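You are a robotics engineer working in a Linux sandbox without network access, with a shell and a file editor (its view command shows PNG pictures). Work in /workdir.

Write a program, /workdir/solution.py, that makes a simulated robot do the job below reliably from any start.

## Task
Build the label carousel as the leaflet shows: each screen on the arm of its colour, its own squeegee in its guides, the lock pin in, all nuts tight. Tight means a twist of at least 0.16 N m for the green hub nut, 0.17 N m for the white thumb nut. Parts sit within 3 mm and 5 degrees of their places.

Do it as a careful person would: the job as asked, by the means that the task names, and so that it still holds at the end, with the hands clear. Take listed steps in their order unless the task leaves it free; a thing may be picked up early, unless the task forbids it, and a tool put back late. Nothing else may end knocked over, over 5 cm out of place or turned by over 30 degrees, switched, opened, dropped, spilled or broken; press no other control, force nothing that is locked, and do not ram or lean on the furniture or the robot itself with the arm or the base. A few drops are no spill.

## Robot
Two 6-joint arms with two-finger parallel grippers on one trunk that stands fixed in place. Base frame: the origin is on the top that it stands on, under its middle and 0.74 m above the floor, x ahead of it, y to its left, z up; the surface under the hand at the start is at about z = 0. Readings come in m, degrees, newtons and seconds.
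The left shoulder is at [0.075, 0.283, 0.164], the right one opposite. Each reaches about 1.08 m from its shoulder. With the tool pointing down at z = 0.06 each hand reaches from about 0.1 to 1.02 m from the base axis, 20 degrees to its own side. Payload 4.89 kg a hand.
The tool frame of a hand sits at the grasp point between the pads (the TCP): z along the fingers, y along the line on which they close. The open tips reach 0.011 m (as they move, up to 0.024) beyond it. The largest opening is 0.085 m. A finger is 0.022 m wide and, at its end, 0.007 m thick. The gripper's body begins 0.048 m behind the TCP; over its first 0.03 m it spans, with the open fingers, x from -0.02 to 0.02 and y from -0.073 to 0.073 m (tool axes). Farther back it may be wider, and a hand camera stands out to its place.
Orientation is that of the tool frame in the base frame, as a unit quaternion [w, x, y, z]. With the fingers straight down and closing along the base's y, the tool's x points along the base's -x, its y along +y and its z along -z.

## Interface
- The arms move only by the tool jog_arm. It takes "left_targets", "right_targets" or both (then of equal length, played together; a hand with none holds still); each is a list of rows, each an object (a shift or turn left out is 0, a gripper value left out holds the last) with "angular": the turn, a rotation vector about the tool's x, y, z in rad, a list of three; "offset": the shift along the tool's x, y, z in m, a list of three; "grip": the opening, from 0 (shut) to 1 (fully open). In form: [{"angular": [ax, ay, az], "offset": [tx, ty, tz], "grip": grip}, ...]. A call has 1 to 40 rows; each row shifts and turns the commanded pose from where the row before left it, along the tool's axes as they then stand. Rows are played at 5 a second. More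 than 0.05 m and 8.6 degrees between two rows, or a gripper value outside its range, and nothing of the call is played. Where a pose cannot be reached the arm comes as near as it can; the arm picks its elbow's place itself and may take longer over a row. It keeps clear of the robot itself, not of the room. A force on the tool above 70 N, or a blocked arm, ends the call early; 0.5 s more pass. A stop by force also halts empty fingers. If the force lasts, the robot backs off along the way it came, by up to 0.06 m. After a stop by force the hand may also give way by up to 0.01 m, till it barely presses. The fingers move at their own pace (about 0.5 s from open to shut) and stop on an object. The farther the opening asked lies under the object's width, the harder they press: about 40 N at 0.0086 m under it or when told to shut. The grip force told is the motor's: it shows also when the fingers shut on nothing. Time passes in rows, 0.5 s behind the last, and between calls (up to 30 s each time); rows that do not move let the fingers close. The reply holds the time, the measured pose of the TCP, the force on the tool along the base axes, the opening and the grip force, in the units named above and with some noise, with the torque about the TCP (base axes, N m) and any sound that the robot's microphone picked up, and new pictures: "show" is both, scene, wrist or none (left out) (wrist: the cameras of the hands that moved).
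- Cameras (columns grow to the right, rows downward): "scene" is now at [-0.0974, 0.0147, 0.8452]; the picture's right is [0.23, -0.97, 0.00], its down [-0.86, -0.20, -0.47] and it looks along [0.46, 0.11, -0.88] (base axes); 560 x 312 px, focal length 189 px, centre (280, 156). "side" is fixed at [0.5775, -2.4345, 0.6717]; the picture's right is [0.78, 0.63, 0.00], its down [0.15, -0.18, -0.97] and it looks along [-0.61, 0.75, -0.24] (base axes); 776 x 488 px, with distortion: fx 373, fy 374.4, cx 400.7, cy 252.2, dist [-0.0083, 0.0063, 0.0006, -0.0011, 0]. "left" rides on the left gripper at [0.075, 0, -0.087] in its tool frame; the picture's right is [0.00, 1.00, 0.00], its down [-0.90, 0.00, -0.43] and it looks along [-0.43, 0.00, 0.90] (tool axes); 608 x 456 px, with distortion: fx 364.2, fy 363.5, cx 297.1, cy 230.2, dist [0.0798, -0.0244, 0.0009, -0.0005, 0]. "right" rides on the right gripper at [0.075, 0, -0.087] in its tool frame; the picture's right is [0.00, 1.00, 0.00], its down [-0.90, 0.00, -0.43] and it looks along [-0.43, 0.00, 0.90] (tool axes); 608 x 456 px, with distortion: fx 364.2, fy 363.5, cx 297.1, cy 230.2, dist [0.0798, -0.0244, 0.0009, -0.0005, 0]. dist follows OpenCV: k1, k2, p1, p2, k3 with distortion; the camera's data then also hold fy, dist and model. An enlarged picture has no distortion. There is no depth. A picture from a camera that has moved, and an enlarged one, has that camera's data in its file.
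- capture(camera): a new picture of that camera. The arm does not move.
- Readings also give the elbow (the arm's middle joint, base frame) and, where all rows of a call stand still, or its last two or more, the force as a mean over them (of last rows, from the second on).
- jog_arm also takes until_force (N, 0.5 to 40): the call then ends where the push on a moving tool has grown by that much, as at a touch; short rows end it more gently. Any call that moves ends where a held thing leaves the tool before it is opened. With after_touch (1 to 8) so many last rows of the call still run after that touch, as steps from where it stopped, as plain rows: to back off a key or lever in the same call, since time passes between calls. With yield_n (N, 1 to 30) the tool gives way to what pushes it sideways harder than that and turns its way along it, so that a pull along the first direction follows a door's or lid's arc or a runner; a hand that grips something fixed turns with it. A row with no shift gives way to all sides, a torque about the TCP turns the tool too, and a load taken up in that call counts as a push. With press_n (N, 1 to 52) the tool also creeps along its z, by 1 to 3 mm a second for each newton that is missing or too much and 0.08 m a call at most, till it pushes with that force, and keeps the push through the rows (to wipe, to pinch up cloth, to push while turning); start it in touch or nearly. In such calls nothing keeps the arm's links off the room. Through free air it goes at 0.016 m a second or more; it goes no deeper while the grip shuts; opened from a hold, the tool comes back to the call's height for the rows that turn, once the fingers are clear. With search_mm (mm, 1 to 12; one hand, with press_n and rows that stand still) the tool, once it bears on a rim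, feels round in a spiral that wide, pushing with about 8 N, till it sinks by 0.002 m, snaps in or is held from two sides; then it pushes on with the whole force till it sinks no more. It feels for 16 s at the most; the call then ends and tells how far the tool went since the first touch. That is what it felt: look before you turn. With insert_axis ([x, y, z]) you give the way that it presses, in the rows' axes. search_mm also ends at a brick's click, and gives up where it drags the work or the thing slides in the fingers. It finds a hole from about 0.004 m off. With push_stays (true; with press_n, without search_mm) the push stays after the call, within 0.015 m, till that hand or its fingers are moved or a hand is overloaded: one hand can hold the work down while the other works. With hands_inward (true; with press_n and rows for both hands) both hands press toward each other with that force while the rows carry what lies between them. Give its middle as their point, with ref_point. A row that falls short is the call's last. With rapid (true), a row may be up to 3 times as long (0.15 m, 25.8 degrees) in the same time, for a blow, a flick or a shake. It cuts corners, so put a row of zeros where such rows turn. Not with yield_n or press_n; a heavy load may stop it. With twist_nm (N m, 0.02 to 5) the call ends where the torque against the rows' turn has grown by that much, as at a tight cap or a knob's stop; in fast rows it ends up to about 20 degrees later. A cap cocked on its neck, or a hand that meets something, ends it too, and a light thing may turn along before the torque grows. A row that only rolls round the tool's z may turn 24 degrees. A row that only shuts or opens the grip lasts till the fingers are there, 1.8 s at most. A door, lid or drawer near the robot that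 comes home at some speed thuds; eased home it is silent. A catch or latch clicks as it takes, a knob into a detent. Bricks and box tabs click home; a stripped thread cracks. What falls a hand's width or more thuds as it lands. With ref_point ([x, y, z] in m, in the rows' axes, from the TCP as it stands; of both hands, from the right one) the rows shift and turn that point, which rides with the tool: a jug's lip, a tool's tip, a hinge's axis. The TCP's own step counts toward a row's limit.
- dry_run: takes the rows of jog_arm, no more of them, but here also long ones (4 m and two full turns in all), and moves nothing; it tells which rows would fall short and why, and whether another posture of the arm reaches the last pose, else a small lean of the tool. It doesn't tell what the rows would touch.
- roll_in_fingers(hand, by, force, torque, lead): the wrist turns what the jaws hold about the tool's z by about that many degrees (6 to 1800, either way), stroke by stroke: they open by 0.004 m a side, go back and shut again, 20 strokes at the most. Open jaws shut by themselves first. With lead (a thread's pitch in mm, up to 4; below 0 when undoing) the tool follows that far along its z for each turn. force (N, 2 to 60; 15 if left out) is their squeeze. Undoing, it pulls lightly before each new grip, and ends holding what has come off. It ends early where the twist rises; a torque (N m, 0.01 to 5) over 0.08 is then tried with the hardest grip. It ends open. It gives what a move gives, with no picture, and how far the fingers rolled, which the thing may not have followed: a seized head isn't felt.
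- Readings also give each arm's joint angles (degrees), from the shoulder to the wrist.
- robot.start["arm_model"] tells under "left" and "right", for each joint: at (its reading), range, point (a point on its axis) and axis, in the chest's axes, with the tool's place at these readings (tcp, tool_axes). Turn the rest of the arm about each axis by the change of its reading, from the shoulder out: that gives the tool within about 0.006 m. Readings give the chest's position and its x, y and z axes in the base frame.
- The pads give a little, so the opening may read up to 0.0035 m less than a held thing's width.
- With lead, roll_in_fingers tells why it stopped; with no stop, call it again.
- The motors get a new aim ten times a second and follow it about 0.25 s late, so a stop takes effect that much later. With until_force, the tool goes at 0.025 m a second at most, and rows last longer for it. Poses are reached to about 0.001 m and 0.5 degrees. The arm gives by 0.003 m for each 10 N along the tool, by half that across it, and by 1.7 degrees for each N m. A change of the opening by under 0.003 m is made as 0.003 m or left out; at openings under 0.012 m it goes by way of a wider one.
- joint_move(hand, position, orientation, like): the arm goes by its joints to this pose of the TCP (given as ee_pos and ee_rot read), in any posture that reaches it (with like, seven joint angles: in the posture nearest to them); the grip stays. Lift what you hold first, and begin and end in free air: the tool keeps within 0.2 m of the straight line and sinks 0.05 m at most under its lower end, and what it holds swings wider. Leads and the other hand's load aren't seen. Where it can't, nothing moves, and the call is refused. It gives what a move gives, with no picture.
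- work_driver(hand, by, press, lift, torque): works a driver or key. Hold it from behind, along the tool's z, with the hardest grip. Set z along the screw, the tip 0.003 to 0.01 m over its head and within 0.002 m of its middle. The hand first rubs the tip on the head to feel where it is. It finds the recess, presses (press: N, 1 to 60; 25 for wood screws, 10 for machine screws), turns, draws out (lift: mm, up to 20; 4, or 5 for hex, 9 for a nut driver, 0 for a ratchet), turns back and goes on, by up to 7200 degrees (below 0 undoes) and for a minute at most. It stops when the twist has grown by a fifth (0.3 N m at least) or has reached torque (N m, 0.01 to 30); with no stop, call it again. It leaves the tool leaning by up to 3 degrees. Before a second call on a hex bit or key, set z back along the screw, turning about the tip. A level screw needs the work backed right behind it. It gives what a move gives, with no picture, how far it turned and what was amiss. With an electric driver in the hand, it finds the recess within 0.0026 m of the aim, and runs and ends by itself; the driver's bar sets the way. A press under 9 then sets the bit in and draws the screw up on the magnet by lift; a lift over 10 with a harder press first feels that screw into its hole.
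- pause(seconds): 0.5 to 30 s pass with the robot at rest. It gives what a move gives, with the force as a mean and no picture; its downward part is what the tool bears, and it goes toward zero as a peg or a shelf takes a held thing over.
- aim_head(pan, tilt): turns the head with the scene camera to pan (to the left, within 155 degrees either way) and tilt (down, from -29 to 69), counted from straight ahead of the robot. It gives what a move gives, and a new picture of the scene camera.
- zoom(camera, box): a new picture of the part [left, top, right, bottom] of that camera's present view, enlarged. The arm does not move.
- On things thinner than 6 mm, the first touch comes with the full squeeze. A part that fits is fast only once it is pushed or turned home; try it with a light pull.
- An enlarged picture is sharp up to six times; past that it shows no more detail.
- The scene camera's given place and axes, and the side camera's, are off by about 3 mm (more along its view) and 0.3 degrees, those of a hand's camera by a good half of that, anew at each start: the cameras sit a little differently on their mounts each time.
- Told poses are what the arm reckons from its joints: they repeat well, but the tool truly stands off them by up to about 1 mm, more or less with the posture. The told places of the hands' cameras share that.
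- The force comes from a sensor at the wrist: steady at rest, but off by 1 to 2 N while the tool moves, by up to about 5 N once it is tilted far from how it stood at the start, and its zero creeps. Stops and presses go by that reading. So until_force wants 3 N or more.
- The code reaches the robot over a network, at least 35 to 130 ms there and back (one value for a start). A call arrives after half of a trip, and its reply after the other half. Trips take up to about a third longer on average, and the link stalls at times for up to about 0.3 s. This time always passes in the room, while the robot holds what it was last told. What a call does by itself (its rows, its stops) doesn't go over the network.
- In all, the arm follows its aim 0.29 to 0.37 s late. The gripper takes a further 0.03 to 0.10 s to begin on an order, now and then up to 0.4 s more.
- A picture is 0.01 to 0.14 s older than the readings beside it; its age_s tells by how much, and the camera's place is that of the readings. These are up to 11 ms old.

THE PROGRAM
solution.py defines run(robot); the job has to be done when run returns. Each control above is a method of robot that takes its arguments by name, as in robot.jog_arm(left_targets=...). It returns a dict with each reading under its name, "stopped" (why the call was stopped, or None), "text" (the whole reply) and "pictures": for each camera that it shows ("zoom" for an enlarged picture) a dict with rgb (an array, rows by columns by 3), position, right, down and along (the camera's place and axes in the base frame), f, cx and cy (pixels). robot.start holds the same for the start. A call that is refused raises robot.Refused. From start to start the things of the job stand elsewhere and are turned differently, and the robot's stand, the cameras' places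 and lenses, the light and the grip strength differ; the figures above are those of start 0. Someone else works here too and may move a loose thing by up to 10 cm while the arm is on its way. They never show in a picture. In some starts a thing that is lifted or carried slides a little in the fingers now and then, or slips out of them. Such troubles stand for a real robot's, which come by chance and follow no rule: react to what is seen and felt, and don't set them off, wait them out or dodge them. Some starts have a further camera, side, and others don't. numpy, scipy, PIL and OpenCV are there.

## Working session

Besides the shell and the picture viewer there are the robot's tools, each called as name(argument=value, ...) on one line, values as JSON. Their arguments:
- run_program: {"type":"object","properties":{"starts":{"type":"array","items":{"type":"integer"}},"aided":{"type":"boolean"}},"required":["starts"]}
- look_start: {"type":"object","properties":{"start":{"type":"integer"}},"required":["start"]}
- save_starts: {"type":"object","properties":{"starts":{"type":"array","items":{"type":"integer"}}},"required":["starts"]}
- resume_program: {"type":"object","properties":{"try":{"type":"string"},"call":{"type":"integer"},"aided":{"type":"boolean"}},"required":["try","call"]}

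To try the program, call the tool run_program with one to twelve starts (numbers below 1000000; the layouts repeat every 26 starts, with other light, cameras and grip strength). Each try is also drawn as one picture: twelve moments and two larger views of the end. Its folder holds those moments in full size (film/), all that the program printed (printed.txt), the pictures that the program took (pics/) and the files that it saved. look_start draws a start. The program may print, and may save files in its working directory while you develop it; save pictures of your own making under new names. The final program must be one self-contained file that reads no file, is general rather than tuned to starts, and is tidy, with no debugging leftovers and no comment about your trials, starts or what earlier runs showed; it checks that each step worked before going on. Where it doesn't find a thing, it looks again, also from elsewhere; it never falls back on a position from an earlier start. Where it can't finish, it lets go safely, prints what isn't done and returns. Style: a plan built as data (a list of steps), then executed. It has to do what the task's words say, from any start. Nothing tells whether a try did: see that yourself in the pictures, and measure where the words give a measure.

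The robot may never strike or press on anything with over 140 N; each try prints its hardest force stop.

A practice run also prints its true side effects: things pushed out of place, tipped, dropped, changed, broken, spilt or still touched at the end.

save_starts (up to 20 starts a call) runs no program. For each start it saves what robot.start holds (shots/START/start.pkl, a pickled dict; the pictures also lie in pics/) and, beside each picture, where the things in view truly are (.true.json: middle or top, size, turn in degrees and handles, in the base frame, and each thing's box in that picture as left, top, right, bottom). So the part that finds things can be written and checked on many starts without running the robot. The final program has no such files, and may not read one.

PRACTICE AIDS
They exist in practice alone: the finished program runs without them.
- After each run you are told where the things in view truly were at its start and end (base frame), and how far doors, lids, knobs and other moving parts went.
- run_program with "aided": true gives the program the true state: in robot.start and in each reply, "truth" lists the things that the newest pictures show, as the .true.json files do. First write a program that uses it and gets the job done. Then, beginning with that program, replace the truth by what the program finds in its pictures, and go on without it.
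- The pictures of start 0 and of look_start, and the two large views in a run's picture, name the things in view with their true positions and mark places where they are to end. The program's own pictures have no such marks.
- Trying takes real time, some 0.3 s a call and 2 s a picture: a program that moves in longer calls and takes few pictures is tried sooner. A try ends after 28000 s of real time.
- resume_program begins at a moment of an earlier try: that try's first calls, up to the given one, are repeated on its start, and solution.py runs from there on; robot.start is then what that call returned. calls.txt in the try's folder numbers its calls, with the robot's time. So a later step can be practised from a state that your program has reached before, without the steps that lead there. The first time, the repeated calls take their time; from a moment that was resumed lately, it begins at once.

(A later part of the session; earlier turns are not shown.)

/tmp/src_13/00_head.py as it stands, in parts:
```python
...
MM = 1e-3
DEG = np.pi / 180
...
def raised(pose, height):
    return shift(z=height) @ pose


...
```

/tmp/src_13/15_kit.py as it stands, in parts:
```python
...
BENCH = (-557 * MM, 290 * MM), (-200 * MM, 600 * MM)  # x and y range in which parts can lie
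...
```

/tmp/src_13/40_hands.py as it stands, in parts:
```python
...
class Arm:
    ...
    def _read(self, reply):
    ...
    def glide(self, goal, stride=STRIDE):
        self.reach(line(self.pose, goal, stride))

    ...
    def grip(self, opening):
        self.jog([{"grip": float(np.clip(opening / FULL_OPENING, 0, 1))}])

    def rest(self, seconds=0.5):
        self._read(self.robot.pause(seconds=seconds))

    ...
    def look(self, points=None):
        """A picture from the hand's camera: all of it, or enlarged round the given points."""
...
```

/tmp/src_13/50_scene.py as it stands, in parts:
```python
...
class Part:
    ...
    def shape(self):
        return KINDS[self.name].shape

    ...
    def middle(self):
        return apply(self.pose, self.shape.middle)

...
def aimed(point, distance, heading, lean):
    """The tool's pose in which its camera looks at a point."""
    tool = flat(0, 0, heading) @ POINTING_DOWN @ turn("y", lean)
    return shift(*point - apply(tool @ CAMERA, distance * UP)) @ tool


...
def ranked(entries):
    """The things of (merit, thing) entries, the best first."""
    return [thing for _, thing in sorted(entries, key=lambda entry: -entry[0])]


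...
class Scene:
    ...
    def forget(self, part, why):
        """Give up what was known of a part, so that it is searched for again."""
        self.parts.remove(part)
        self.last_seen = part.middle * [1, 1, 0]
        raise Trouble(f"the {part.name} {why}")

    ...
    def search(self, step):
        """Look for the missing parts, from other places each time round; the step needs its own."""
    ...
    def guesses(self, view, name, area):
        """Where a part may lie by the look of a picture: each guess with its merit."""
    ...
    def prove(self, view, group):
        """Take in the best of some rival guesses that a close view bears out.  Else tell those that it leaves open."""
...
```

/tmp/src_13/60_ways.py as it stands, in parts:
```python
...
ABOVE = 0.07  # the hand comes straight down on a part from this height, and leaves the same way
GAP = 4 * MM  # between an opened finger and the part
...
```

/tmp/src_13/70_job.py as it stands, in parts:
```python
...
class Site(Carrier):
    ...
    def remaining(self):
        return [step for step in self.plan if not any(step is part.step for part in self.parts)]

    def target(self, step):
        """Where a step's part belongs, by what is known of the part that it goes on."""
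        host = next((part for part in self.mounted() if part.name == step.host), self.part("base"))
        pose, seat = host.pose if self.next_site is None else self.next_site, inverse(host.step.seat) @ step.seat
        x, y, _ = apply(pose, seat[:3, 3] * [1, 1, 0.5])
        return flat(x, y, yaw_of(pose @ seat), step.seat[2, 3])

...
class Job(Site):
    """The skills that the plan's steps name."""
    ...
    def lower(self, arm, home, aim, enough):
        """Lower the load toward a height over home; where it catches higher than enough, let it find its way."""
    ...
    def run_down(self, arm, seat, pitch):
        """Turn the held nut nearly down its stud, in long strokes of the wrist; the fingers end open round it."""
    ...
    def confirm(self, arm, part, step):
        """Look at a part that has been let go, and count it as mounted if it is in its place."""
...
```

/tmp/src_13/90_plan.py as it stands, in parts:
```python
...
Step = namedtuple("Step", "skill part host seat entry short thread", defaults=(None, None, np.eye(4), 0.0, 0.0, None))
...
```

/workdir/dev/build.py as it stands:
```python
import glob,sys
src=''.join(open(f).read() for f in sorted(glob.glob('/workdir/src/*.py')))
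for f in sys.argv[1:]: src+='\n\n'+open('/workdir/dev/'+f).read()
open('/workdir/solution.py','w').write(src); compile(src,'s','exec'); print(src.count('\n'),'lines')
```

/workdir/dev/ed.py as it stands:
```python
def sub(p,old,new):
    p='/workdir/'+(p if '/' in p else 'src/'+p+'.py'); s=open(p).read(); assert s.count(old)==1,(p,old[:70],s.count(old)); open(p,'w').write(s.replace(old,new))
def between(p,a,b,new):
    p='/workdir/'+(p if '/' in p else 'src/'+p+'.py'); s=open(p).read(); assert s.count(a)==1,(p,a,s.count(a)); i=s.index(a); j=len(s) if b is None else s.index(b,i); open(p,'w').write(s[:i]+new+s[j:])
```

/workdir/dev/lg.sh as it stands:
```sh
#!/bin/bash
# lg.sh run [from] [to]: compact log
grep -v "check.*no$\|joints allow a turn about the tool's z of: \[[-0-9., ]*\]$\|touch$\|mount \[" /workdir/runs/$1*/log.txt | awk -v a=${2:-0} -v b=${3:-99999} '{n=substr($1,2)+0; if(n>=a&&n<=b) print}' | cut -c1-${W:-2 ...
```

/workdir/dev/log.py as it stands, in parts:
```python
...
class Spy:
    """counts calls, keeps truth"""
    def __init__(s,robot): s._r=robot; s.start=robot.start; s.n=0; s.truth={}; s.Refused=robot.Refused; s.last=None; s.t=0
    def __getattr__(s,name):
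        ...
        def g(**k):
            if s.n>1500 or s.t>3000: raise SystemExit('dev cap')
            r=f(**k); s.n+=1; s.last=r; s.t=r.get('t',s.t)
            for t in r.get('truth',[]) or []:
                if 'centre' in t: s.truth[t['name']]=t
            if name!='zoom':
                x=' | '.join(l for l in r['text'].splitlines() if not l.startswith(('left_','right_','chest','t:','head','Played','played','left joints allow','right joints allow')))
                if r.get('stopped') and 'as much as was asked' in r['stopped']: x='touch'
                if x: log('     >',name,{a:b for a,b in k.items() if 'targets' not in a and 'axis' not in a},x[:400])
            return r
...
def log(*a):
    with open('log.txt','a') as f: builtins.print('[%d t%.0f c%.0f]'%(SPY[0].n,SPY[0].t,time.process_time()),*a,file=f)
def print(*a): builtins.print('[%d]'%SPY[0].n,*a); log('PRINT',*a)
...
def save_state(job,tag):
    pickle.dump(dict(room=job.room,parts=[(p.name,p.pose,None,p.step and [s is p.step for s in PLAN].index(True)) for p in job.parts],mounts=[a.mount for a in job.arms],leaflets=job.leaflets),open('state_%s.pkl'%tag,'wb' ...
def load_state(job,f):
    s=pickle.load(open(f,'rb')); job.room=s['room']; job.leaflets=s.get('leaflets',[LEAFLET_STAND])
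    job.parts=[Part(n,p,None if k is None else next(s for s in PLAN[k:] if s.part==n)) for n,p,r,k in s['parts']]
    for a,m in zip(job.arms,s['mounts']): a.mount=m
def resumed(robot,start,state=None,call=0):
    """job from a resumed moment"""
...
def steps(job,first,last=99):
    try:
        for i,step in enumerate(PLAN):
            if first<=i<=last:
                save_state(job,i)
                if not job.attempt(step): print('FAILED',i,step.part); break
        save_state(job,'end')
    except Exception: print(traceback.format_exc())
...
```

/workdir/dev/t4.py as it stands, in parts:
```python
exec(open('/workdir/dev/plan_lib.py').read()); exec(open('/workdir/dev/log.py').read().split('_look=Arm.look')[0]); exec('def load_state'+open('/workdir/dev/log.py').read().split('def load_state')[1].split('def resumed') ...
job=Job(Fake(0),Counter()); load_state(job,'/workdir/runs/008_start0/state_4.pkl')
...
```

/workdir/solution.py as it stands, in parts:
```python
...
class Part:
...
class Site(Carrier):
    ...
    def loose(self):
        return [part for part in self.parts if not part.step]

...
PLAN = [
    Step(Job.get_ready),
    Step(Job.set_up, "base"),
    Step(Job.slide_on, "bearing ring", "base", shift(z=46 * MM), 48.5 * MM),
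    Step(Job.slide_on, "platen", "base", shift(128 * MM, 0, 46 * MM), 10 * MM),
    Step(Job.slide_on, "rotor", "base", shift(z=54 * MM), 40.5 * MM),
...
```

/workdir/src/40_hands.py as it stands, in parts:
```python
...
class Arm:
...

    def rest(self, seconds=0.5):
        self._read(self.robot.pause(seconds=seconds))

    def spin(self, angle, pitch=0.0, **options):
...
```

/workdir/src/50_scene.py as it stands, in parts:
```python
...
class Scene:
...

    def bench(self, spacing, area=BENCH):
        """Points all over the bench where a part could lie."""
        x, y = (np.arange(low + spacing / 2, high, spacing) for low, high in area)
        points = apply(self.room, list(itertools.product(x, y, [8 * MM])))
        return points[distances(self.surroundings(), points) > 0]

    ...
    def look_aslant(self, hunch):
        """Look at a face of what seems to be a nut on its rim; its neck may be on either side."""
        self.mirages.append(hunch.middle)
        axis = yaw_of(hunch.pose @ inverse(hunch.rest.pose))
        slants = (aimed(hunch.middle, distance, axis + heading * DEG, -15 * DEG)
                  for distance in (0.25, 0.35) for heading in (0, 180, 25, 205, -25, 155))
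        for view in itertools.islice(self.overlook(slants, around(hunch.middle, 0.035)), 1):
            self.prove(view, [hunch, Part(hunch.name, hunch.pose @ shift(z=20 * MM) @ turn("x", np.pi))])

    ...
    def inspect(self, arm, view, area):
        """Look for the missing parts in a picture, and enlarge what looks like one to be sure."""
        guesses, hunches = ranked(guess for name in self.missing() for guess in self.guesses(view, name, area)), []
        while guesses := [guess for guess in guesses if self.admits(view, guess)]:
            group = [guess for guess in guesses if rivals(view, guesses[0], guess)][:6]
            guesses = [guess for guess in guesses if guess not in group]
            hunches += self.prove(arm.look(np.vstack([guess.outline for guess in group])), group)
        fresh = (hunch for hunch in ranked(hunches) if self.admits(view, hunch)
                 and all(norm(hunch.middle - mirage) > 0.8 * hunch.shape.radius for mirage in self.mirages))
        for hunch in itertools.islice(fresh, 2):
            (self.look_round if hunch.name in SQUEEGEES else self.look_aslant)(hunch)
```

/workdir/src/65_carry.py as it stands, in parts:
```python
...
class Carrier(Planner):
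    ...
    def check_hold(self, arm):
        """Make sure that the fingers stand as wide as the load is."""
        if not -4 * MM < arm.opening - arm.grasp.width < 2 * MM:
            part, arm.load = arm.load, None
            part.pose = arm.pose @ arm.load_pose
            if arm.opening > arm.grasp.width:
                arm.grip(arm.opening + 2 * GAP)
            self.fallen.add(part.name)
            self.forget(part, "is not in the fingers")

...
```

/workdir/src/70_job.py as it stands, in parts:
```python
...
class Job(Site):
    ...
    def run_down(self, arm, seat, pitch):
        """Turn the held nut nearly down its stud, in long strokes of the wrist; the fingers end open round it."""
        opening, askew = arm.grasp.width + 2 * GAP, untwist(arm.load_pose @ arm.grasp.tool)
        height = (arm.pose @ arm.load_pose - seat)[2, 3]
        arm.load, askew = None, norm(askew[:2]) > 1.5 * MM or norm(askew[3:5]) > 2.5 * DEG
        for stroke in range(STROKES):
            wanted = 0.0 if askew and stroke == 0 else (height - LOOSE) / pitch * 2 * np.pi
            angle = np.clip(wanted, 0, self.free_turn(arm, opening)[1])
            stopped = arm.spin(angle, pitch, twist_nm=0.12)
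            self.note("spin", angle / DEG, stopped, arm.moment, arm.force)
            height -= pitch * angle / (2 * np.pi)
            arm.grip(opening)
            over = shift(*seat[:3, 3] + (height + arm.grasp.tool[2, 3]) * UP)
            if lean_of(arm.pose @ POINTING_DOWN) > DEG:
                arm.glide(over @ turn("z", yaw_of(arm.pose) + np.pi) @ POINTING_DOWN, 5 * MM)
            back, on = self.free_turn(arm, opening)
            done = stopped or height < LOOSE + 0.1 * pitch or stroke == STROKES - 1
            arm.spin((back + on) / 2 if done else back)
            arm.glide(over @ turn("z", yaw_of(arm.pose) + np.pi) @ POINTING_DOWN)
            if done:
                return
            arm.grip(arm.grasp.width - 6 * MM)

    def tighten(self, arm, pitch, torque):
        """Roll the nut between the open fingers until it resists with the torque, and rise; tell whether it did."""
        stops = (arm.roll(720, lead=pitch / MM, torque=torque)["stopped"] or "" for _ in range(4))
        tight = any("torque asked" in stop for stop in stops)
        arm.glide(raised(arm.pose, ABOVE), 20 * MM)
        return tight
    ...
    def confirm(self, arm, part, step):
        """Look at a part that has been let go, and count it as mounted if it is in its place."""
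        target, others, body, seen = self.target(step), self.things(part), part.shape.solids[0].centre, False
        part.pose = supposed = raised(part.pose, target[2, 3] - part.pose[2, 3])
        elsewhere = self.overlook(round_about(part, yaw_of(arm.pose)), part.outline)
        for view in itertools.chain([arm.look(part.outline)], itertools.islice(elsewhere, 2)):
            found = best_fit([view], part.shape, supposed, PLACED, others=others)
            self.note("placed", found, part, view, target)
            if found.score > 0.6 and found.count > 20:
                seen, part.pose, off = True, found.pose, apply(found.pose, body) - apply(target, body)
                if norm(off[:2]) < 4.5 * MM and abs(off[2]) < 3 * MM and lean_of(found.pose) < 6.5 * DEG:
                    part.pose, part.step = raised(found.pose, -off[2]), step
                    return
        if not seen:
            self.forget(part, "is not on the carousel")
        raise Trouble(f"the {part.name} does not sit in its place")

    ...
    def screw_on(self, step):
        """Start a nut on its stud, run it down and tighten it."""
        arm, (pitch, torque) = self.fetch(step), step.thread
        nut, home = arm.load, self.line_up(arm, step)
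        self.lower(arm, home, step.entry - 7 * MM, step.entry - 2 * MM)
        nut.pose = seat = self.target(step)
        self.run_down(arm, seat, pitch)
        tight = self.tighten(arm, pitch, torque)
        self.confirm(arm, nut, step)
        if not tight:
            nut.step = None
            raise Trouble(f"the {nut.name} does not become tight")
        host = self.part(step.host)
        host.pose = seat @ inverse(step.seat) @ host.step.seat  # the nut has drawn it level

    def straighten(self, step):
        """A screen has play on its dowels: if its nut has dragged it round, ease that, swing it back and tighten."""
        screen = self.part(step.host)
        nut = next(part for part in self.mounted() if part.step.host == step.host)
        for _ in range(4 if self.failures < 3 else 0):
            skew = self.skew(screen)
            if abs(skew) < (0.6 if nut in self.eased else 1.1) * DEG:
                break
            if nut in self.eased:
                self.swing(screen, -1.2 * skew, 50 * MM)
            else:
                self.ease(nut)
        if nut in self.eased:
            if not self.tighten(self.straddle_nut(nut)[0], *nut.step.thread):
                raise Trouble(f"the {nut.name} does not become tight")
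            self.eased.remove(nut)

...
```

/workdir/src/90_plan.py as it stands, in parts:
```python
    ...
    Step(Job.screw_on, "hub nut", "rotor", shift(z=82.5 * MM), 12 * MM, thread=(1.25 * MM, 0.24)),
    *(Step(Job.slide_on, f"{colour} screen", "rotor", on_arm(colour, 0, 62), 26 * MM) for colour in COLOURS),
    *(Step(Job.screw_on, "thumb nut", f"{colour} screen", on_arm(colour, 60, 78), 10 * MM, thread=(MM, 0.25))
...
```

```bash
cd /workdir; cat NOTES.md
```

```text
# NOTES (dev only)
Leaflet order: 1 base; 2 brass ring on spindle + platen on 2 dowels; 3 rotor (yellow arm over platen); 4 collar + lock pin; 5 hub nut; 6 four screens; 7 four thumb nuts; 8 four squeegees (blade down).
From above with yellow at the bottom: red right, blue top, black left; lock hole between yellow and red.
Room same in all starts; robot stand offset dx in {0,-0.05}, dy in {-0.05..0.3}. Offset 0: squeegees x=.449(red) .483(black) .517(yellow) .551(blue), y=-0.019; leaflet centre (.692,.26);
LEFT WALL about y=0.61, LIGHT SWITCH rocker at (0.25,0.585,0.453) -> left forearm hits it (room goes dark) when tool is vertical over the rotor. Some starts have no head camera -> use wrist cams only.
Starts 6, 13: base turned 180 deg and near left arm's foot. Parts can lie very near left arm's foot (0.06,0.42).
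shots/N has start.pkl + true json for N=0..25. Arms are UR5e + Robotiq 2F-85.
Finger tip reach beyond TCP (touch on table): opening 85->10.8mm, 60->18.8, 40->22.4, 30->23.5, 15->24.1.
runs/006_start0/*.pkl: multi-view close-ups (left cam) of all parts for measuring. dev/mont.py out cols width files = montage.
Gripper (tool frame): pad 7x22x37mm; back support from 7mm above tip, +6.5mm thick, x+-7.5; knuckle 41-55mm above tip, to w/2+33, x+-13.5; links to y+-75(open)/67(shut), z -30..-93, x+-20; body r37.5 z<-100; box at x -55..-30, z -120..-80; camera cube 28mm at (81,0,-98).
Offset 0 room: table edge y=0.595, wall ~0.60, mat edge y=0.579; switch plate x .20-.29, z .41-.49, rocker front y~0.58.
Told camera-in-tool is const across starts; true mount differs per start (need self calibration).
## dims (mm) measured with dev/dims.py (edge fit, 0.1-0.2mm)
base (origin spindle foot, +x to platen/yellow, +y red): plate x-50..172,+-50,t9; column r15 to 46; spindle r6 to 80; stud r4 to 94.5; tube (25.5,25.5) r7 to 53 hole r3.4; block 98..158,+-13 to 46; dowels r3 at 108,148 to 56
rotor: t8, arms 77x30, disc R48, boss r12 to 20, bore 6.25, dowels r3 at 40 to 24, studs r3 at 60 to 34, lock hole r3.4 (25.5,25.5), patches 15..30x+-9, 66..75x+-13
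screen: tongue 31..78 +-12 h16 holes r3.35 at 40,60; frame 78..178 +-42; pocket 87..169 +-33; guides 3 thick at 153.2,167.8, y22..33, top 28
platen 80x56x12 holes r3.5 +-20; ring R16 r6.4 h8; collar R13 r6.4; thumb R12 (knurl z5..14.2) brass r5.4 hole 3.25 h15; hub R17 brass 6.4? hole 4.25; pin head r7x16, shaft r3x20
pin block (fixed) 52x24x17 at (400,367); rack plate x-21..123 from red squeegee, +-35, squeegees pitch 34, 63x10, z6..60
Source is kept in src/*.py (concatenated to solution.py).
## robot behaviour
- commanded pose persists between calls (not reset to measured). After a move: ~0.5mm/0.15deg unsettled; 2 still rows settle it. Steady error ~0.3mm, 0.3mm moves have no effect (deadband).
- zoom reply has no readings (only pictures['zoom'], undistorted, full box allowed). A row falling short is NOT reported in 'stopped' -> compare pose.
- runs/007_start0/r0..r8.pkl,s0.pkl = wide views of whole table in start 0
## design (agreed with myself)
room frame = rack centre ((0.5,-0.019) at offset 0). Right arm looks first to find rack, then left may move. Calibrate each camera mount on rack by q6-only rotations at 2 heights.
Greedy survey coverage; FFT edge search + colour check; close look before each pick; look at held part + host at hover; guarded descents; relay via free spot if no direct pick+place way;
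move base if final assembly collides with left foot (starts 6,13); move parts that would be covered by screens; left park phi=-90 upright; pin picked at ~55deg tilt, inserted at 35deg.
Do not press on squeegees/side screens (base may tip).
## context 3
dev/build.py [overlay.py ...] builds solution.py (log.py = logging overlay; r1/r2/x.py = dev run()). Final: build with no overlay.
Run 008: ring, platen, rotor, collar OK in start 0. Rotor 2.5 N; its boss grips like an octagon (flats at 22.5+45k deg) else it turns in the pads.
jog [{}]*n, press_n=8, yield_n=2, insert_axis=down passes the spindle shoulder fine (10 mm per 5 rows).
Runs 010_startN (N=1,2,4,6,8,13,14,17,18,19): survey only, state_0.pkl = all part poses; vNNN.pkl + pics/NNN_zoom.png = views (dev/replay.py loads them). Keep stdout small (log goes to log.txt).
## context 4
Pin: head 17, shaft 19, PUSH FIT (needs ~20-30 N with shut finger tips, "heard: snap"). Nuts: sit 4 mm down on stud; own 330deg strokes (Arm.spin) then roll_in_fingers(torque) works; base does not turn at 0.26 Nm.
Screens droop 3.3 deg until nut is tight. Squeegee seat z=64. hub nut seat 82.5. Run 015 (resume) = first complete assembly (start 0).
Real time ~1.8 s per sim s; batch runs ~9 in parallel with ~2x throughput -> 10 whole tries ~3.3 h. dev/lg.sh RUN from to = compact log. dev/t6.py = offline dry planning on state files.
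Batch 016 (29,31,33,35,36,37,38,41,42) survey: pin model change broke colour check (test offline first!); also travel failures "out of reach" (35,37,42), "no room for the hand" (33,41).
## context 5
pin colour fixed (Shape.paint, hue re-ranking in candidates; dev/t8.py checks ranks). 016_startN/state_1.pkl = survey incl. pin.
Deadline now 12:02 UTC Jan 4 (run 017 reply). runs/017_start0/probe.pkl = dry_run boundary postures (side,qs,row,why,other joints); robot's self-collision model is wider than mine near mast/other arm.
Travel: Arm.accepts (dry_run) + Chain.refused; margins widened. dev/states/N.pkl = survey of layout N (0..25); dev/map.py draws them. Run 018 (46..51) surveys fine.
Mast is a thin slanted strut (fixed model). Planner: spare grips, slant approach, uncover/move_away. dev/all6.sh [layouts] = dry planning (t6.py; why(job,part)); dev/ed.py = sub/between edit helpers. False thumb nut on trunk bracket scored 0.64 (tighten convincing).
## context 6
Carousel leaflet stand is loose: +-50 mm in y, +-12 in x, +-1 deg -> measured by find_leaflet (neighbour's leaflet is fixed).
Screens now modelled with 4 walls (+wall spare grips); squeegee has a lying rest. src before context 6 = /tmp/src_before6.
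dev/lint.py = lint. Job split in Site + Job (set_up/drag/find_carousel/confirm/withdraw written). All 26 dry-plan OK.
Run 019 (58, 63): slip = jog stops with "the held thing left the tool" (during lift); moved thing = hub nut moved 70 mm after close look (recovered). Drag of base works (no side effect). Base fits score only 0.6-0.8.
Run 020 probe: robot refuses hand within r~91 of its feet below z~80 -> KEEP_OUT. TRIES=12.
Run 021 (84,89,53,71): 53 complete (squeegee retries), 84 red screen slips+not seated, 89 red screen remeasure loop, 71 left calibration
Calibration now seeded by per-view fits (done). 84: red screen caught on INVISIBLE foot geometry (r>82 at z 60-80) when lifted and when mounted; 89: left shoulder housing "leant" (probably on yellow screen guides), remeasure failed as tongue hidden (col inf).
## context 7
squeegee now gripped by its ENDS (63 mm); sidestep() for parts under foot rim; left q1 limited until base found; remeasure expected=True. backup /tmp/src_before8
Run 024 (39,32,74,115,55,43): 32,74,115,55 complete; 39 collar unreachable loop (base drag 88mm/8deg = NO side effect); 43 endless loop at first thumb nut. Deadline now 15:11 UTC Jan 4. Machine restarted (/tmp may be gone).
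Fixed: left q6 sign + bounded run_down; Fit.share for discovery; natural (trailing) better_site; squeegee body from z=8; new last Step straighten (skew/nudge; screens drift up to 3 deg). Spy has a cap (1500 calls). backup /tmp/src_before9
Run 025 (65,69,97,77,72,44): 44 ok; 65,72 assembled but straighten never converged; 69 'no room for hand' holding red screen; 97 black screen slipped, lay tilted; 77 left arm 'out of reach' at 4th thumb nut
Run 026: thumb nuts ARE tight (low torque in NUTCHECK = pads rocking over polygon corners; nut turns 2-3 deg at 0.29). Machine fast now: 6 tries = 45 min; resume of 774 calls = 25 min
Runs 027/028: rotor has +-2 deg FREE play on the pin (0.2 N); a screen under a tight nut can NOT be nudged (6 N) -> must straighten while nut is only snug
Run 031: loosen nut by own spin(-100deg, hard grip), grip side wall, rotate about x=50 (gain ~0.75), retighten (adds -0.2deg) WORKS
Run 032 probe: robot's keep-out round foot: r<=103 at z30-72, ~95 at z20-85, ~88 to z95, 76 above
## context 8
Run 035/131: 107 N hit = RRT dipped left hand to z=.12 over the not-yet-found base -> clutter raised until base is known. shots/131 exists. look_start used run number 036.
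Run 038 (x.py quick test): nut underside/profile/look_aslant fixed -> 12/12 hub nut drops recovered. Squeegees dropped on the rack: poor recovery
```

```bash
cd /workdir; for f in runs/0{21,24,25,33,43}_*/log.txt; do grep -h "spin\|lower off\|held" $f | awk -v f=$(basename $(dirname $f)) '/held/{h=$0} /lower/{l=$0} /spin/{if(l!=""){print f, h, "@", l, "@", $0; l=""}}'; done > /tmp/n.txt; python - <<'E'
import re,numpy as np
R=[]
for l in open('/tmp/n.txt'):
    a,b,c=l.split('@'); ch=[float(x) for x in re.search(r'tool \[(.*?)\]',a)[1].split()]; off=[float(x) for x in re.search(r'off \[(.*?)\]',b)[1].split()]; op=float(b.split('open')[1]); sp=float(c.split('spin')[1].split()[0]); F=re.search(r'F \[(.*?)\]',b)[1]
    R.append((op>28,off[2]))
    if sp==0 or abs(ch[0])>1.2 or abs(ch[4])>2 or (op<28 and not 5<off[2]<6.2) or (op>28 and not 6.8<off[2]<8): print(a.split()[0],b.split()[0],ch,off,F,op,sp)
R=np.array(R)
for k in (0,1): z=R[R[:,0]==k,1]; print(len(z),np.percentile(z,[0,5,50,95,100]))
E
grep -n -A6 "def in_profile" src/10_shapes.py
```

```text
021_start84 [671 [0.11, 0.24, 0.13, -0.0, 0.47, -0.03] [0.16, 0.38, 6.75] 0.5 0.1 1.  24.1 122.00000000000001
021_start84 [732 [-0.03, -0.44, 0.19, -0.0, 0.66, 0.07] [0.3, 0.17, 6.29]  0.8 -0.6  0.6 22.3 164.1
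024_start74 [510 [0.48, -0.76, 0.37, -0.01, 0.49, 0.01] [0.9, -0.07, 4.9] 1.8 0.  1.4 23.2 170.2
024_start74 [561 [-0.09, -0.15, 0.1, -0.01, 0.52, 0.0] [0.94, 0.1, 7.88] 0.3 0.3 0.  22.4 169.3
025_start77 [489 [0.05, -0.56, 0.32, -0.02, 0.57, 0.03] [-0.66, 0.25, 6.96]  0.  -0.5  0.6 22.4 160.00000000000003
033_start137 [606 [-0.76, 0.01, -0.31, 0.0, 0.09, 0.0] [0.28, 0.41, 4.79] -0.9  0.2  1.4 22.4 160.00000000000003
033_start149 [880 [-0.39, 0.28, 0.25, 0.02, 0.53, 0.01] [-0.21, -0.03, 6.22] -1.3  0.2 -2.7 22.4 160.00000000000003
043_start164 [498 [-0.3, -0.04, -0.01, 0.0, 0.32, 0.0] [-0.4, 0.34, 4.0] -5.3  1.3 11.6 23.5 170.0
043_start165 [463 [-0.61, -0.25, 0.11, 0.0, 0.51, 0.05] [0.12, -0.32, 5.57] 1.  0.7 1.5 22.4 0.0
043_start165 [566 [-0.26, 0.21, 0.11, 0.01, 0.39, -0.01] [0.24, -0.01, 7.17] -0.2  1.8  0.3 22.0 170.0
043_start171 [520 [-0.06, -0.21, 0.25, -0.01, 0.38, -0.01] [0.42, -0.02, 7.4]  0.  -1.   0.6 23.2 160.00000000000003
043_start177 [640 [-1.47, -0.56, -0.75, -0.02, -0.46, 0.01] [0.03, 0.61, 5.73] -0.7 -0.1 -0.7 22.1 0.0
043_start179 [549 [-1.82, -0.46, -0.91, -0.02, -0.58, 0.01] [-0.19, 0.12, 7.49] -0.1  0.   0.3 22.0 0.0
108 [4.     5.1405 5.615  6.589  7.88  ]
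33 [7.02  7.212 7.62  7.802 7.96 ]
117:    def in_profile(self, eye):
118-        return self.profile is not None and abs(unit(eye - self.middle)[2]) < 0.5
119-
120-    def edges(self, eye):
121-        """Rows of point, tangent and trust for the edges seen from the eye."""
122-        if self.in_profile(eye):
123-            return self.profile.edges(eye)
```

```bash
cd /workdir
python - <<'E'
exec(open('/workdir/dev/ed.py').read())
sub('70_job','''        self.lower(arm, home, step.entry - 7 * MM, step.entry - 2 * MM)
        nut.pose = seat = self.target(step)
        self.run_down(arm, seat, pitch)
''','''        self.lower(arm, home, step.entry - 7 * MM, step.entry - 3.5 * MM)
        nut.pose = seat = self.target(step)
        self.run_down(arm, seat, pitch)
''')
sub('70_job','''        height = (arm.pose @ arm.load_pose - seat)[2, 3]
        arm.load, askew''','''        nut, height = arm.load, (arm.pose @ arm.load_pose - seat)[2, 3]
        arm.load, askew''')
sub('70_job','''            arm.grip(arm.grasp.width - 6 * MM)

    def tighten''','''            arm.grip(arm.grasp.width - 6 * MM)
            if not arm.holds():
                arm.grip(arm.opening + 2 * GAP)
                arm.glide(raised(arm.pose, ABOVE), 20 * MM)
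                self.lose(nut, "is not on its stud")

    def tighten''')
sub('70_job','''            self.forget(part, "is not on the carousel")''','''            self.lose(part, "is not on the carousel")''')
sub('65_carry','''        """Make sure that the fingers stand as wide as the load is."""
        if not -4 * MM < arm.opening - arm.grasp.width < 2 * MM:
''','''        """Make sure that the load is still in the hand."""
        if not arm.holds():
''')
sub('65_carry','''            self.fallen.add(part.name)
            self.forget(part, "is not in the fingers")''','''            self.lose(part, "is not in the fingers")''')
sub('40_hands','''    def rest(self, seconds=0.5):
        self._read(self.robot.pause(seconds=seconds))
''','''    def holds(self):
        """Whether the fingers stand as wide as the grasp is."""
        return -4 * MM < self.opening - self.grasp.width < 2 * MM
''')
sub('50_scene','''    def bench(self, spacing, area=BENCH):''','''    def lose(self, part, why):
        """The same for a part that seems to have fallen."""
        self.fallen.add(part.name)
        self.forget(part, why)

    def bench(self, spacing, area=BENCH):''')
sub('50_scene','''        slants = (aimed(hunch.middle, distance, axis + heading * DEG, -15 * DEG)
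                  for distance in (0.25, 0.35) for heading in (0, 180, 25, 205, -25, 155))
''','''        slants = (aimed(hunch.middle, distance, axis + (heading + side) * DEG, lean * DEG)
                  for distance, lean, headings in ((0.25, -15, (0, 25, -25)), (0.35, -15, (0, 25, -25)),
                                                   (0.35, -30, (35, -35, 48, -48)))
                  for heading in headings for side in (0, 180))
''')
sub('50_scene','''            hunches += self.prove(arm.look(np.vstack([guess.outline for guess in group])), group)
''','''            close, first = arm.look(np.vstack([guess.outline for guess in group])), group[0]
            if first.name in self.fallen and first.shape.profile:  # only now does it show well how a nut lies
                group = ranked(self.guesses(close, first.name, first.middle[:2] + [[-0.02], [0.02]]))[:2] + group[:4]
            hunches += self.prove(close, group)
''')
sub('70_job','''    def straighten(self, step):''','''    def review(self, step):
        """A part that merely lies in its seat may have been shaken out: look at it and, if need be, put it back."""
        for earlier in self.remaining():
            if earlier.part == step.host:
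                return earlier.skill(self, earlier)
        part = self.part(step.host)
        earlier, part.step = part.step, None
        self.confirm(min(self.arms, key=self.parked), part, earlier)

    def straighten(self, step):''')
sub('90_plan','''    *(Step(Job.slide_on, f"{colour} screen"''','''    Step(Job.review, host="platen"),
    *(Step(Job.slide_on, f"{colour} screen"''')
E
grep -n "\.rest()\|arm.rest" src/*; python dev/build.py && python dev/lint.py
```

```text
2548 lines
undefined set()
unknown attrs {('self', 'name')}
unused {'_', 'run'}
long []
```

```bash
cd /workdir; python - <<'E'
exec(open('/workdir/dev/ed.py').read())
sub('dev/log.py',"pickle.dump(dict(room=job.room,parts=","pickle.dump(dict(v=2,room=job.room,parts=")
sub('dev/log.py',"job.parts=[Part(n,p,None if k is None else next(s for s in PLAN[k:] if s.part==n))","old='v' not in s; job.parts=[Part(n,p,None if k is None else next(s for s in PLAN[k+(old and k>=8):] if s.part==n))")
E
cat > dev/x.py <<'E'
def run(robot):
    robot,job=resumed(robot,156,'043_start156/state_8.pkl',274)
    steps(job,8,9)
E
python dev/build.py log.py x.py && python -c "import ast;ast.parse(open('solution.py').read())" && echo ok
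```

```text
2649 lines
ok
```

resume_program(try="043_start156", call=274)

```text
start 156: the program ran to its end; ended at 569 s after 61 calls; force stops 0; side effects: none; picture: runs/049_start156/film.png
truly, at the start (base frame, m): carousel base middle [0.339, 0.26, 0.047], turned -90.0 degrees; white platen middle [0.379, 0.152, 0.006], turned -81.0 degrees; four-armed rotor middle [0.4, 0.498, 0.017], turned -90.0 degrees; white collar middle [0.621, -0.036, 0.004], turned 137.0 degrees; yellow screen middle [0.523, 0.124, 0.014], turned 3.0 degrees; small yellow squeegee middle [0.517, -0.019, 0.033], turned -90.0 degrees; red screen middle [0.27, 0.367, 0.014], turned 90.0 degrees; small red squeegee middle [0.449, -0.019, 0.033], turned -90.0 degrees; blue screen middle [0.528, 0.404, 0.014], turned 179.0 degrees; small blue squeegee middle [0.551, -0.019, 0.033], turned -90.0 degrees; black screen middle [0.275, 0.117, 0.014], turned 0.0 degrees; small black squeegee middle [0.483, -0.019, 0.033], turned -90.0 degrees; orange lock pin middle [0.556, 0.262, 0.007], turned 24.0 degrees; white thumb nut middle [0.54, -0.114, 0.008], turned 53.0 degrees; white thumb nut middle [0.438, 0.06, 0.008], turned -123.0 degrees; carousel leaflet middle [0.692, 0.26, 0.133], turned -90.0 degrees
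truly, at the end (base frame, m): carousel base middle [0.341, 0.26, 0.047], turned -90.0 degrees; white platen middle [0.274, 0.26, 0.052], turned -90.0 degrees; four-armed rotor middle [0.402, 0.259, 0.071], turned -91.0 degrees; white collar middle [0.402, 0.259, 0.078], turned -158.0 degrees; yellow screen middle [0.297, 0.261, 0.074], turned -91.0 degrees; small yellow squeegee middle [0.517, -0.019, 0.033], turned -90.0 degrees; red screen middle [0.27, 0.367, 0.014], turned 90.0 degrees; small red squeegee middle [0.449, -0.019, 0.033], turned -90.0 degrees; blue screen middle [0.528, 0.404, 0.014], turned 179.0 degrees; small blue squeegee middle [0.551, -0.019, 0.033], turned -90.0 degrees; black screen middle [0.275, 0.117, 0.014], turned 0.0 degrees; small black squeegee middle [0.483, -0.019, 0.033], turned -90.0 degrees; orange lock pin middle [0.377, 0.234, 0.061], turned -145.0 degrees; green hub nut middle [0.402, 0.26, 0.09], turned 5.0 degrees; white thumb nut middle [0.438, 0.06, 0.008], turned -123.0 degrees; carousel leaflet middle [0.692, 0.26, 0.133], turned -90.0 degrees
truly, parts that move: light switch rocker turns from -7 (shut) to 7 (open) degrees: 7 at the start, 7 to 7 on the way, 7 at the end
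[282] review (platen): the platen does not sit in its place
```

```bash
cd /workdir; dev/lg.sh 049 | grep -v dry_run | uniq | head -70
```

```text
[274 t0 c1] STATE 8
[275 t0 c1]   placed platen score 0.93 n 61 (276.3 261.2 54.9 yaw -0.6 lean 2.3) target (273.9 260.6 46.0 yaw 179.8 lean 0.0)
[278 t484 c1]   placed platen score 0.98 n 270 (277.1 260.1 55.7 yaw -0.6 lean 0.4) target (273.9 260.6 46.0 yaw 179.8 lean 0.0)
[282 t495 c1]   placed platen score 0.99 n 276 (276.9 260.1 55.8 yaw -0.6 lean 0.4) target (273.9 260.6 46.0 yaw 179.8 lean 0.0)
[282 t495 c1] PRINT review (platen): the platen does not sit in its place
[282 t495 c1] WAY platen right cost 0.07 pick (276.8 260.0 77.4 yaw 179.4 lean 0.4) place (273.9 260.6 67.6 yaw 179.8 lean 0.0)
[287 t503 c1]   check platen (277.0 260.3 55.7 yaw -0.6 lean 0.4) score 0.99 n 279 col 0.10 OK
[299 t518 c2]   held score 0.99 n 244 change in tool [ 0.53 -0.23 -0.3   0.11 -0.16  0.04] opening 55.9
[299 t518 c5]   host base score 0.72 n 179 (401.9 258.9 -0.1 yaw 179.4 lean 0.3) change [ 0.01  1.18  0.19  0.02  0.26 -0.38] 2 views
[303 t526 c5]   lower off [-0.07 -0.32  0.23] F [0.2 0.  0.7] M [ 0.03 -0.02  0.01] open 55.9
[306 t529 c5]   placed platen score 0.99 n 274 (274.0 260.0 45.9 yaw -0.8 lean 0.2) target (273.8 260.2 46.0 yaw 179.4 lean 0.0)
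[306 t529 c5] STATE 9
[306 t529 c6] WAY yellow screen right cost 0.06 pick (521.7 164.5 26.9 yaw -87.2 lean 0.0) place (338.6 259.7 88.8 yaw 179.1 lean 0.0)
[310 t536 c6]   check yellow screen (518.3 228.3 0.1 yaw -87.3 lean 0.1) score 0.97 n 370 col 0.58 OK
[322 t552 c7]   held score 0.96 n 313 change in tool [ 0.46  0.35 -0.18  0.03 -0.23  0.56] opening 24.0
[322 t552 c7]   host rotor score 0.83 n 328 (402.8 259.5 54.3 yaw 179.4 lean 1.3) change [-1.17 -0.76  0.32 -1.07  0.77  0.28] 2 views
[326 t557 c7]   lower off [ 0.15 -0.25 24.77] F [ 0.4 -0.2  1. ] M [ 0.03 -0.01  0.01] open 24.0
[329 t559 c7]   lower off [ 0.15  0.15 24.67] F [ 1.  -0.4  2.7] M [-0.02 -0.01 -0.01] open 24.0
[330 t565 c7]      > jog_arm {'press_n': 8, 'search_mm': 3} the right tool went since the first touch: [-0.0018, -0.0003, -0.0256] | stopped in row 3 (right hand): it sank and bears again, or is held from two s
[332 t566 c7]   lower off [-1.85  0.25 -1.23] F [0.2 0.2 2.9] M [-0.04  0.09  0.  ] open 24.0
[335 t569 c7]   placed yellow screen score 0.91 n 337 (402.0 259.2 63.0 yaw 179.1 lean 1.7) target (402.7 259.4 62.0 yaw 179.4 lean 0.0)
[335 t569 c7] STATE end
```

```bash
cd /workdir; for d in runs/043_* runs/033_* runs/025_* runs/024_*; do echo -n "$(basename $d) "; grep "host rotor" $d/log.txt | sed 's/.*lean \([0-9.]*\).*/\1/' | tr '\n' ' '; echo -n " | "; grep "open 0.0" $d/log.txt | sed 's/.*off \[\(.*\)\] F \[\(.*\)\] M.*/\1/' | awk '{printf "%s ", $3}'; echo -n " | "; grep "host .* screen" $d/log.txt | tail -4 | sed 's/.*(\(.*\) yaw.*lean \([0-9.]*\).*/\2/' | tr '\n' ' '; echo; done
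```

```text
043_start156 0.1 0.1 1.8 1.3 1.3 0.7 1.0  | 5.16 -0.94  | 
043_start157 0.2 0.1 1.5 1.0 1.3 1.0 0.7  | 4.06 -0.94  | 0.1 0.2 0.4 0.4 
043_start160 0.1 0.2 0.2 1.8 0.8 0.9 1.1 1.1  | 5.36 -0.54  | 0.2 0.2 0.2 0.3 
043_start164 0.1 0.2 1.7 1.1 1.1 1.2 1.0  | 4.26 -1.24  | 0.4 0.2 0.1 0.3 
043_start165 0.2 0.1 1.5 0.8 1.0 1.0 1.2  | 5.76 -0.34  | 0.1 0.1 0.3 0.1 
043_start168 0.1 0.0 1.6 1.2 1.3 1.1 0.9  | 4.26 -0.94  | 0.2 0.3 0.2 0.7 
043_start170 0.2 0.1 1.7 1.2 1.3 1.2 1.2  | 5.06 -0.54  | 0.2 0.3 0.1 0.6 
043_start171 0.0 0.1 1.7 1.0 0.9 1.1 1.1  | 5.36 -1.04  | 0.3 0.4 0.3 0.4 
043_start172 0.3 0.1 1.6 1.3 1.2 1.3 1.2  | 0.16 -0.74  | 0.8 0.5 1.0 0.1 
043_start177 0.1 0.1 0.7 0.5 0.6 1.0 0.8  | 4.86 -0.54  | 0.4 0.1 0.2 0.2 
043_start179 0.2 0.1 1.3 0.6 0.7 0.9 1.0  | 5.16 -0.44  | 2.0 3.2 3.6 2.9 
043_start180 0.0 0.2 1.6 1.0 1.2 1.2 1.1  | 4.36 -1.44  | 0.1 0.1 0.2 0.1 
033_start132 0.2 0.2 1.8 1.2 1.1 1.1 0.5  | 3.76 -0.84  | 0.5 0.1 0.4 0.2 
033_start135 0.1 0.2 1.7 0.8 1.2 1.2 0.6  | 5.06 0.06  | 0.2 0.4 0.2 0.0 
033_start137 0.4 0.1 1.6 1.1 1.1 0.9 1.1  | 3.96 -1.54  | 0.0 0.2 0.8 0.3 
033_start147 0.3 0.0 1.7 1.3 1.1 1.4 1.0  | 3.86 -1.04  | 0.3 0.1 0.3 0.1 
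033_start149 0.1 0.3 1.7 1.2 1.3 1.2 1.8 2.2 1.2 1.2  | 4.76 -0.84  | 0.2 0.2 0.3 0.4 
033_start155 0.2 0.1 1.6 0.9 1.0 0.8 0.9  | 4.66 -0.94  | 0.1 0.2 0.2 0.1 
025_start44 0.2 0.1 1.4 0.7 0.9 1.1 1.0 0.5  | 4.36 -0.24  | 0.1 0.4 0.4 0.5 
025_start65 0.3 0.3 2.0 1.3 1.3 1.4 1.3  | 4.36 -1.34  | 0.2 0.4 0.1 0.2 
025_start69 0.0 0.2 1.8  | 5.26 -1.14  | 
025_start72 0.1 0.1 1.6 1.3 1.2 1.2 1.1  | 4.06 -0.94  | 0.0 0.4 0.4 0.3 
025_start77 0.2 0.1 1.7 1.3 1.2 1.4 1.0  | 4.46 -0.74  | 2.1 3.9 3.4 
025_start97 0.2 0.0 1.5 0.6 0.6 1.1  | 4.96 -0.54  | 
024_start115 0.1 0.2 1.5 1.1 1.5 1.3 1.0  | 4.56 -0.94  | 0.3 0.4 0.4 0.5 
024_start32 0.1 0.2 1.7 1.1 1.4 1.0 0.8  | -0.54 -0.84  | 0.4 0.4 0.1 0.4 
024_start39  |  | 
024_start43 0.3 0.1 1.9 1.1 1.2 1.2 1.2  | 4.06 -0.64  | 2.1 
024_start55 0.1 0.1 1.8 1.1 1.3 1.1 1.0  | 5.26 -0.54  | 0.3 0.2 0.4 0.4 
024_start74 0.1 0.2 1.5 0.8 1.0 1.0 1.4  | 4.16 -1.74  | 0.4 0.2 0.4 0.5 
```

```bash
cd /workdir; cat > dev/x.py <<'E'
def run(robot):
    robot,job=resumed(robot,179,'043_start179/state_15.pkl',605)
    nut=next(p for p in job.loose() if p.name=='thumb nut'); nut.pose=job.target(PLAN[16])
    try: job.lose(nut,'gone')
    except Trouble: pass
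    robot.cap=(605+330,1387+900)
    steps(job,16,16)
E
python - <<'E'
exec(open('/workdir/dev/ed.py').read())
sub('dev/log.py',"s.last=None; s.t=0","s.last=None; s.t=0; s.cap=(1500,3400)")
sub('dev/log.py',"if s.n>1500 or s.t>3000:","if s.n>s.cap[0] or s.t>s.cap[1]:")
E
python dev/build.py log.py x.py && python -c "import ast;ast.parse(open('solution.py').read())" && echo ok
```

```text
2653 lines
ok
```

resume_program(try="043_start179", call=605)

```text
start 179: the program crashed; ended at 2437 s after 123 calls; force stops 0; side effects: none; picture: runs/050_start179/film.png
truly, at the start (base frame, m): carousel base middle [0.339, 0.26, 0.047], turned -90.0 degrees; white platen middle [0.407, 0.137, 0.006], turned -81.0 degrees; brass bearing ring middle [0.634, -0.02, 0.004], turned -12.0 degrees; four-armed rotor middle [0.224, 0.482, 0.017], turned -161.0 degrees; white collar middle [0.216, -0.122, 0.004], turned 98.0 degrees; yellow screen middle [0.527, 0.169, 0.014], turned -10.0 degrees; small yellow squeegee middle [0.517, -0.019, 0.033], turned -90.0 degrees; red screen middle [0.118, 0.26, 0.014], turned 10.0 degrees; small red squeegee middle [0.449, -0.019, 0.033], turned -90.0 degrees; blue screen middle [0.498, 0.482, 0.014], turned -143.0 degrees; small blue squeegee middle [0.551, -0.019, 0.033], turned -90.0 degrees; black screen middle [0.285, 0.091, 0.014], turned 5.0 degrees; small black squeegee middle [0.483, -0.019, 0.033], turned -90.0 degrees; orange lock pin middle [0.499, 0.305, 0.007], turned 72.0 degrees; green hub nut middle [0.149, -0.088, 0.008], turned 7.0 degrees; white thumb nut middle [0.257, -0.033, 0.008], turned 5.0 degrees
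truly, at the end (base frame, m): carousel base middle [0.339, 0.26, 0.047], turned -90.0 degrees; white platen middle [0.272, 0.26, 0.052], turned -90.0 degrees; four-armed rotor middle [0.4, 0.26, 0.071], turned -92.0 degrees; yellow screen middle [0.296, 0.264, 0.076], turned -92.0 degrees; small yellow squeegee middle [0.517, -0.019, 0.033], turned -90.0 degrees; red screen middle [0.395, 0.156, 0.076], turned -4.0 degrees; small red squeegee middle [0.449, -0.019, 0.033], turned -90.0 degrees; blue screen middle [0.504, 0.259, 0.076], turned 90.0 degrees; small blue squeegee middle [0.551, -0.019, 0.033], turned -90.0 degrees; black screen middle [0.405, 0.364, 0.074], turned 177.0 degrees; small black squeegee middle [0.483, -0.019, 0.033], turned -90.0 degrees; orange lock pin middle [0.374, 0.235, 0.061], turned -145.0 degrees; green hub nut middle [0.4, 0.26, 0.09], turned 56.0 degrees; exposure tube middle [0.415, -0.09, 0.02], turned -90.0 degrees; exposure tube middle [0.415, -0.128, 0.02], turned -90.0 degrees; exposure tube middle [0.415, -0.166, 0.02], turned -90.0 degrees
[674] screw on thumb nut (black screen): the thumb nut cannot be reached
[691] screw on thumb nut (black screen): the thumb nut cannot be reached
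dev cap
```

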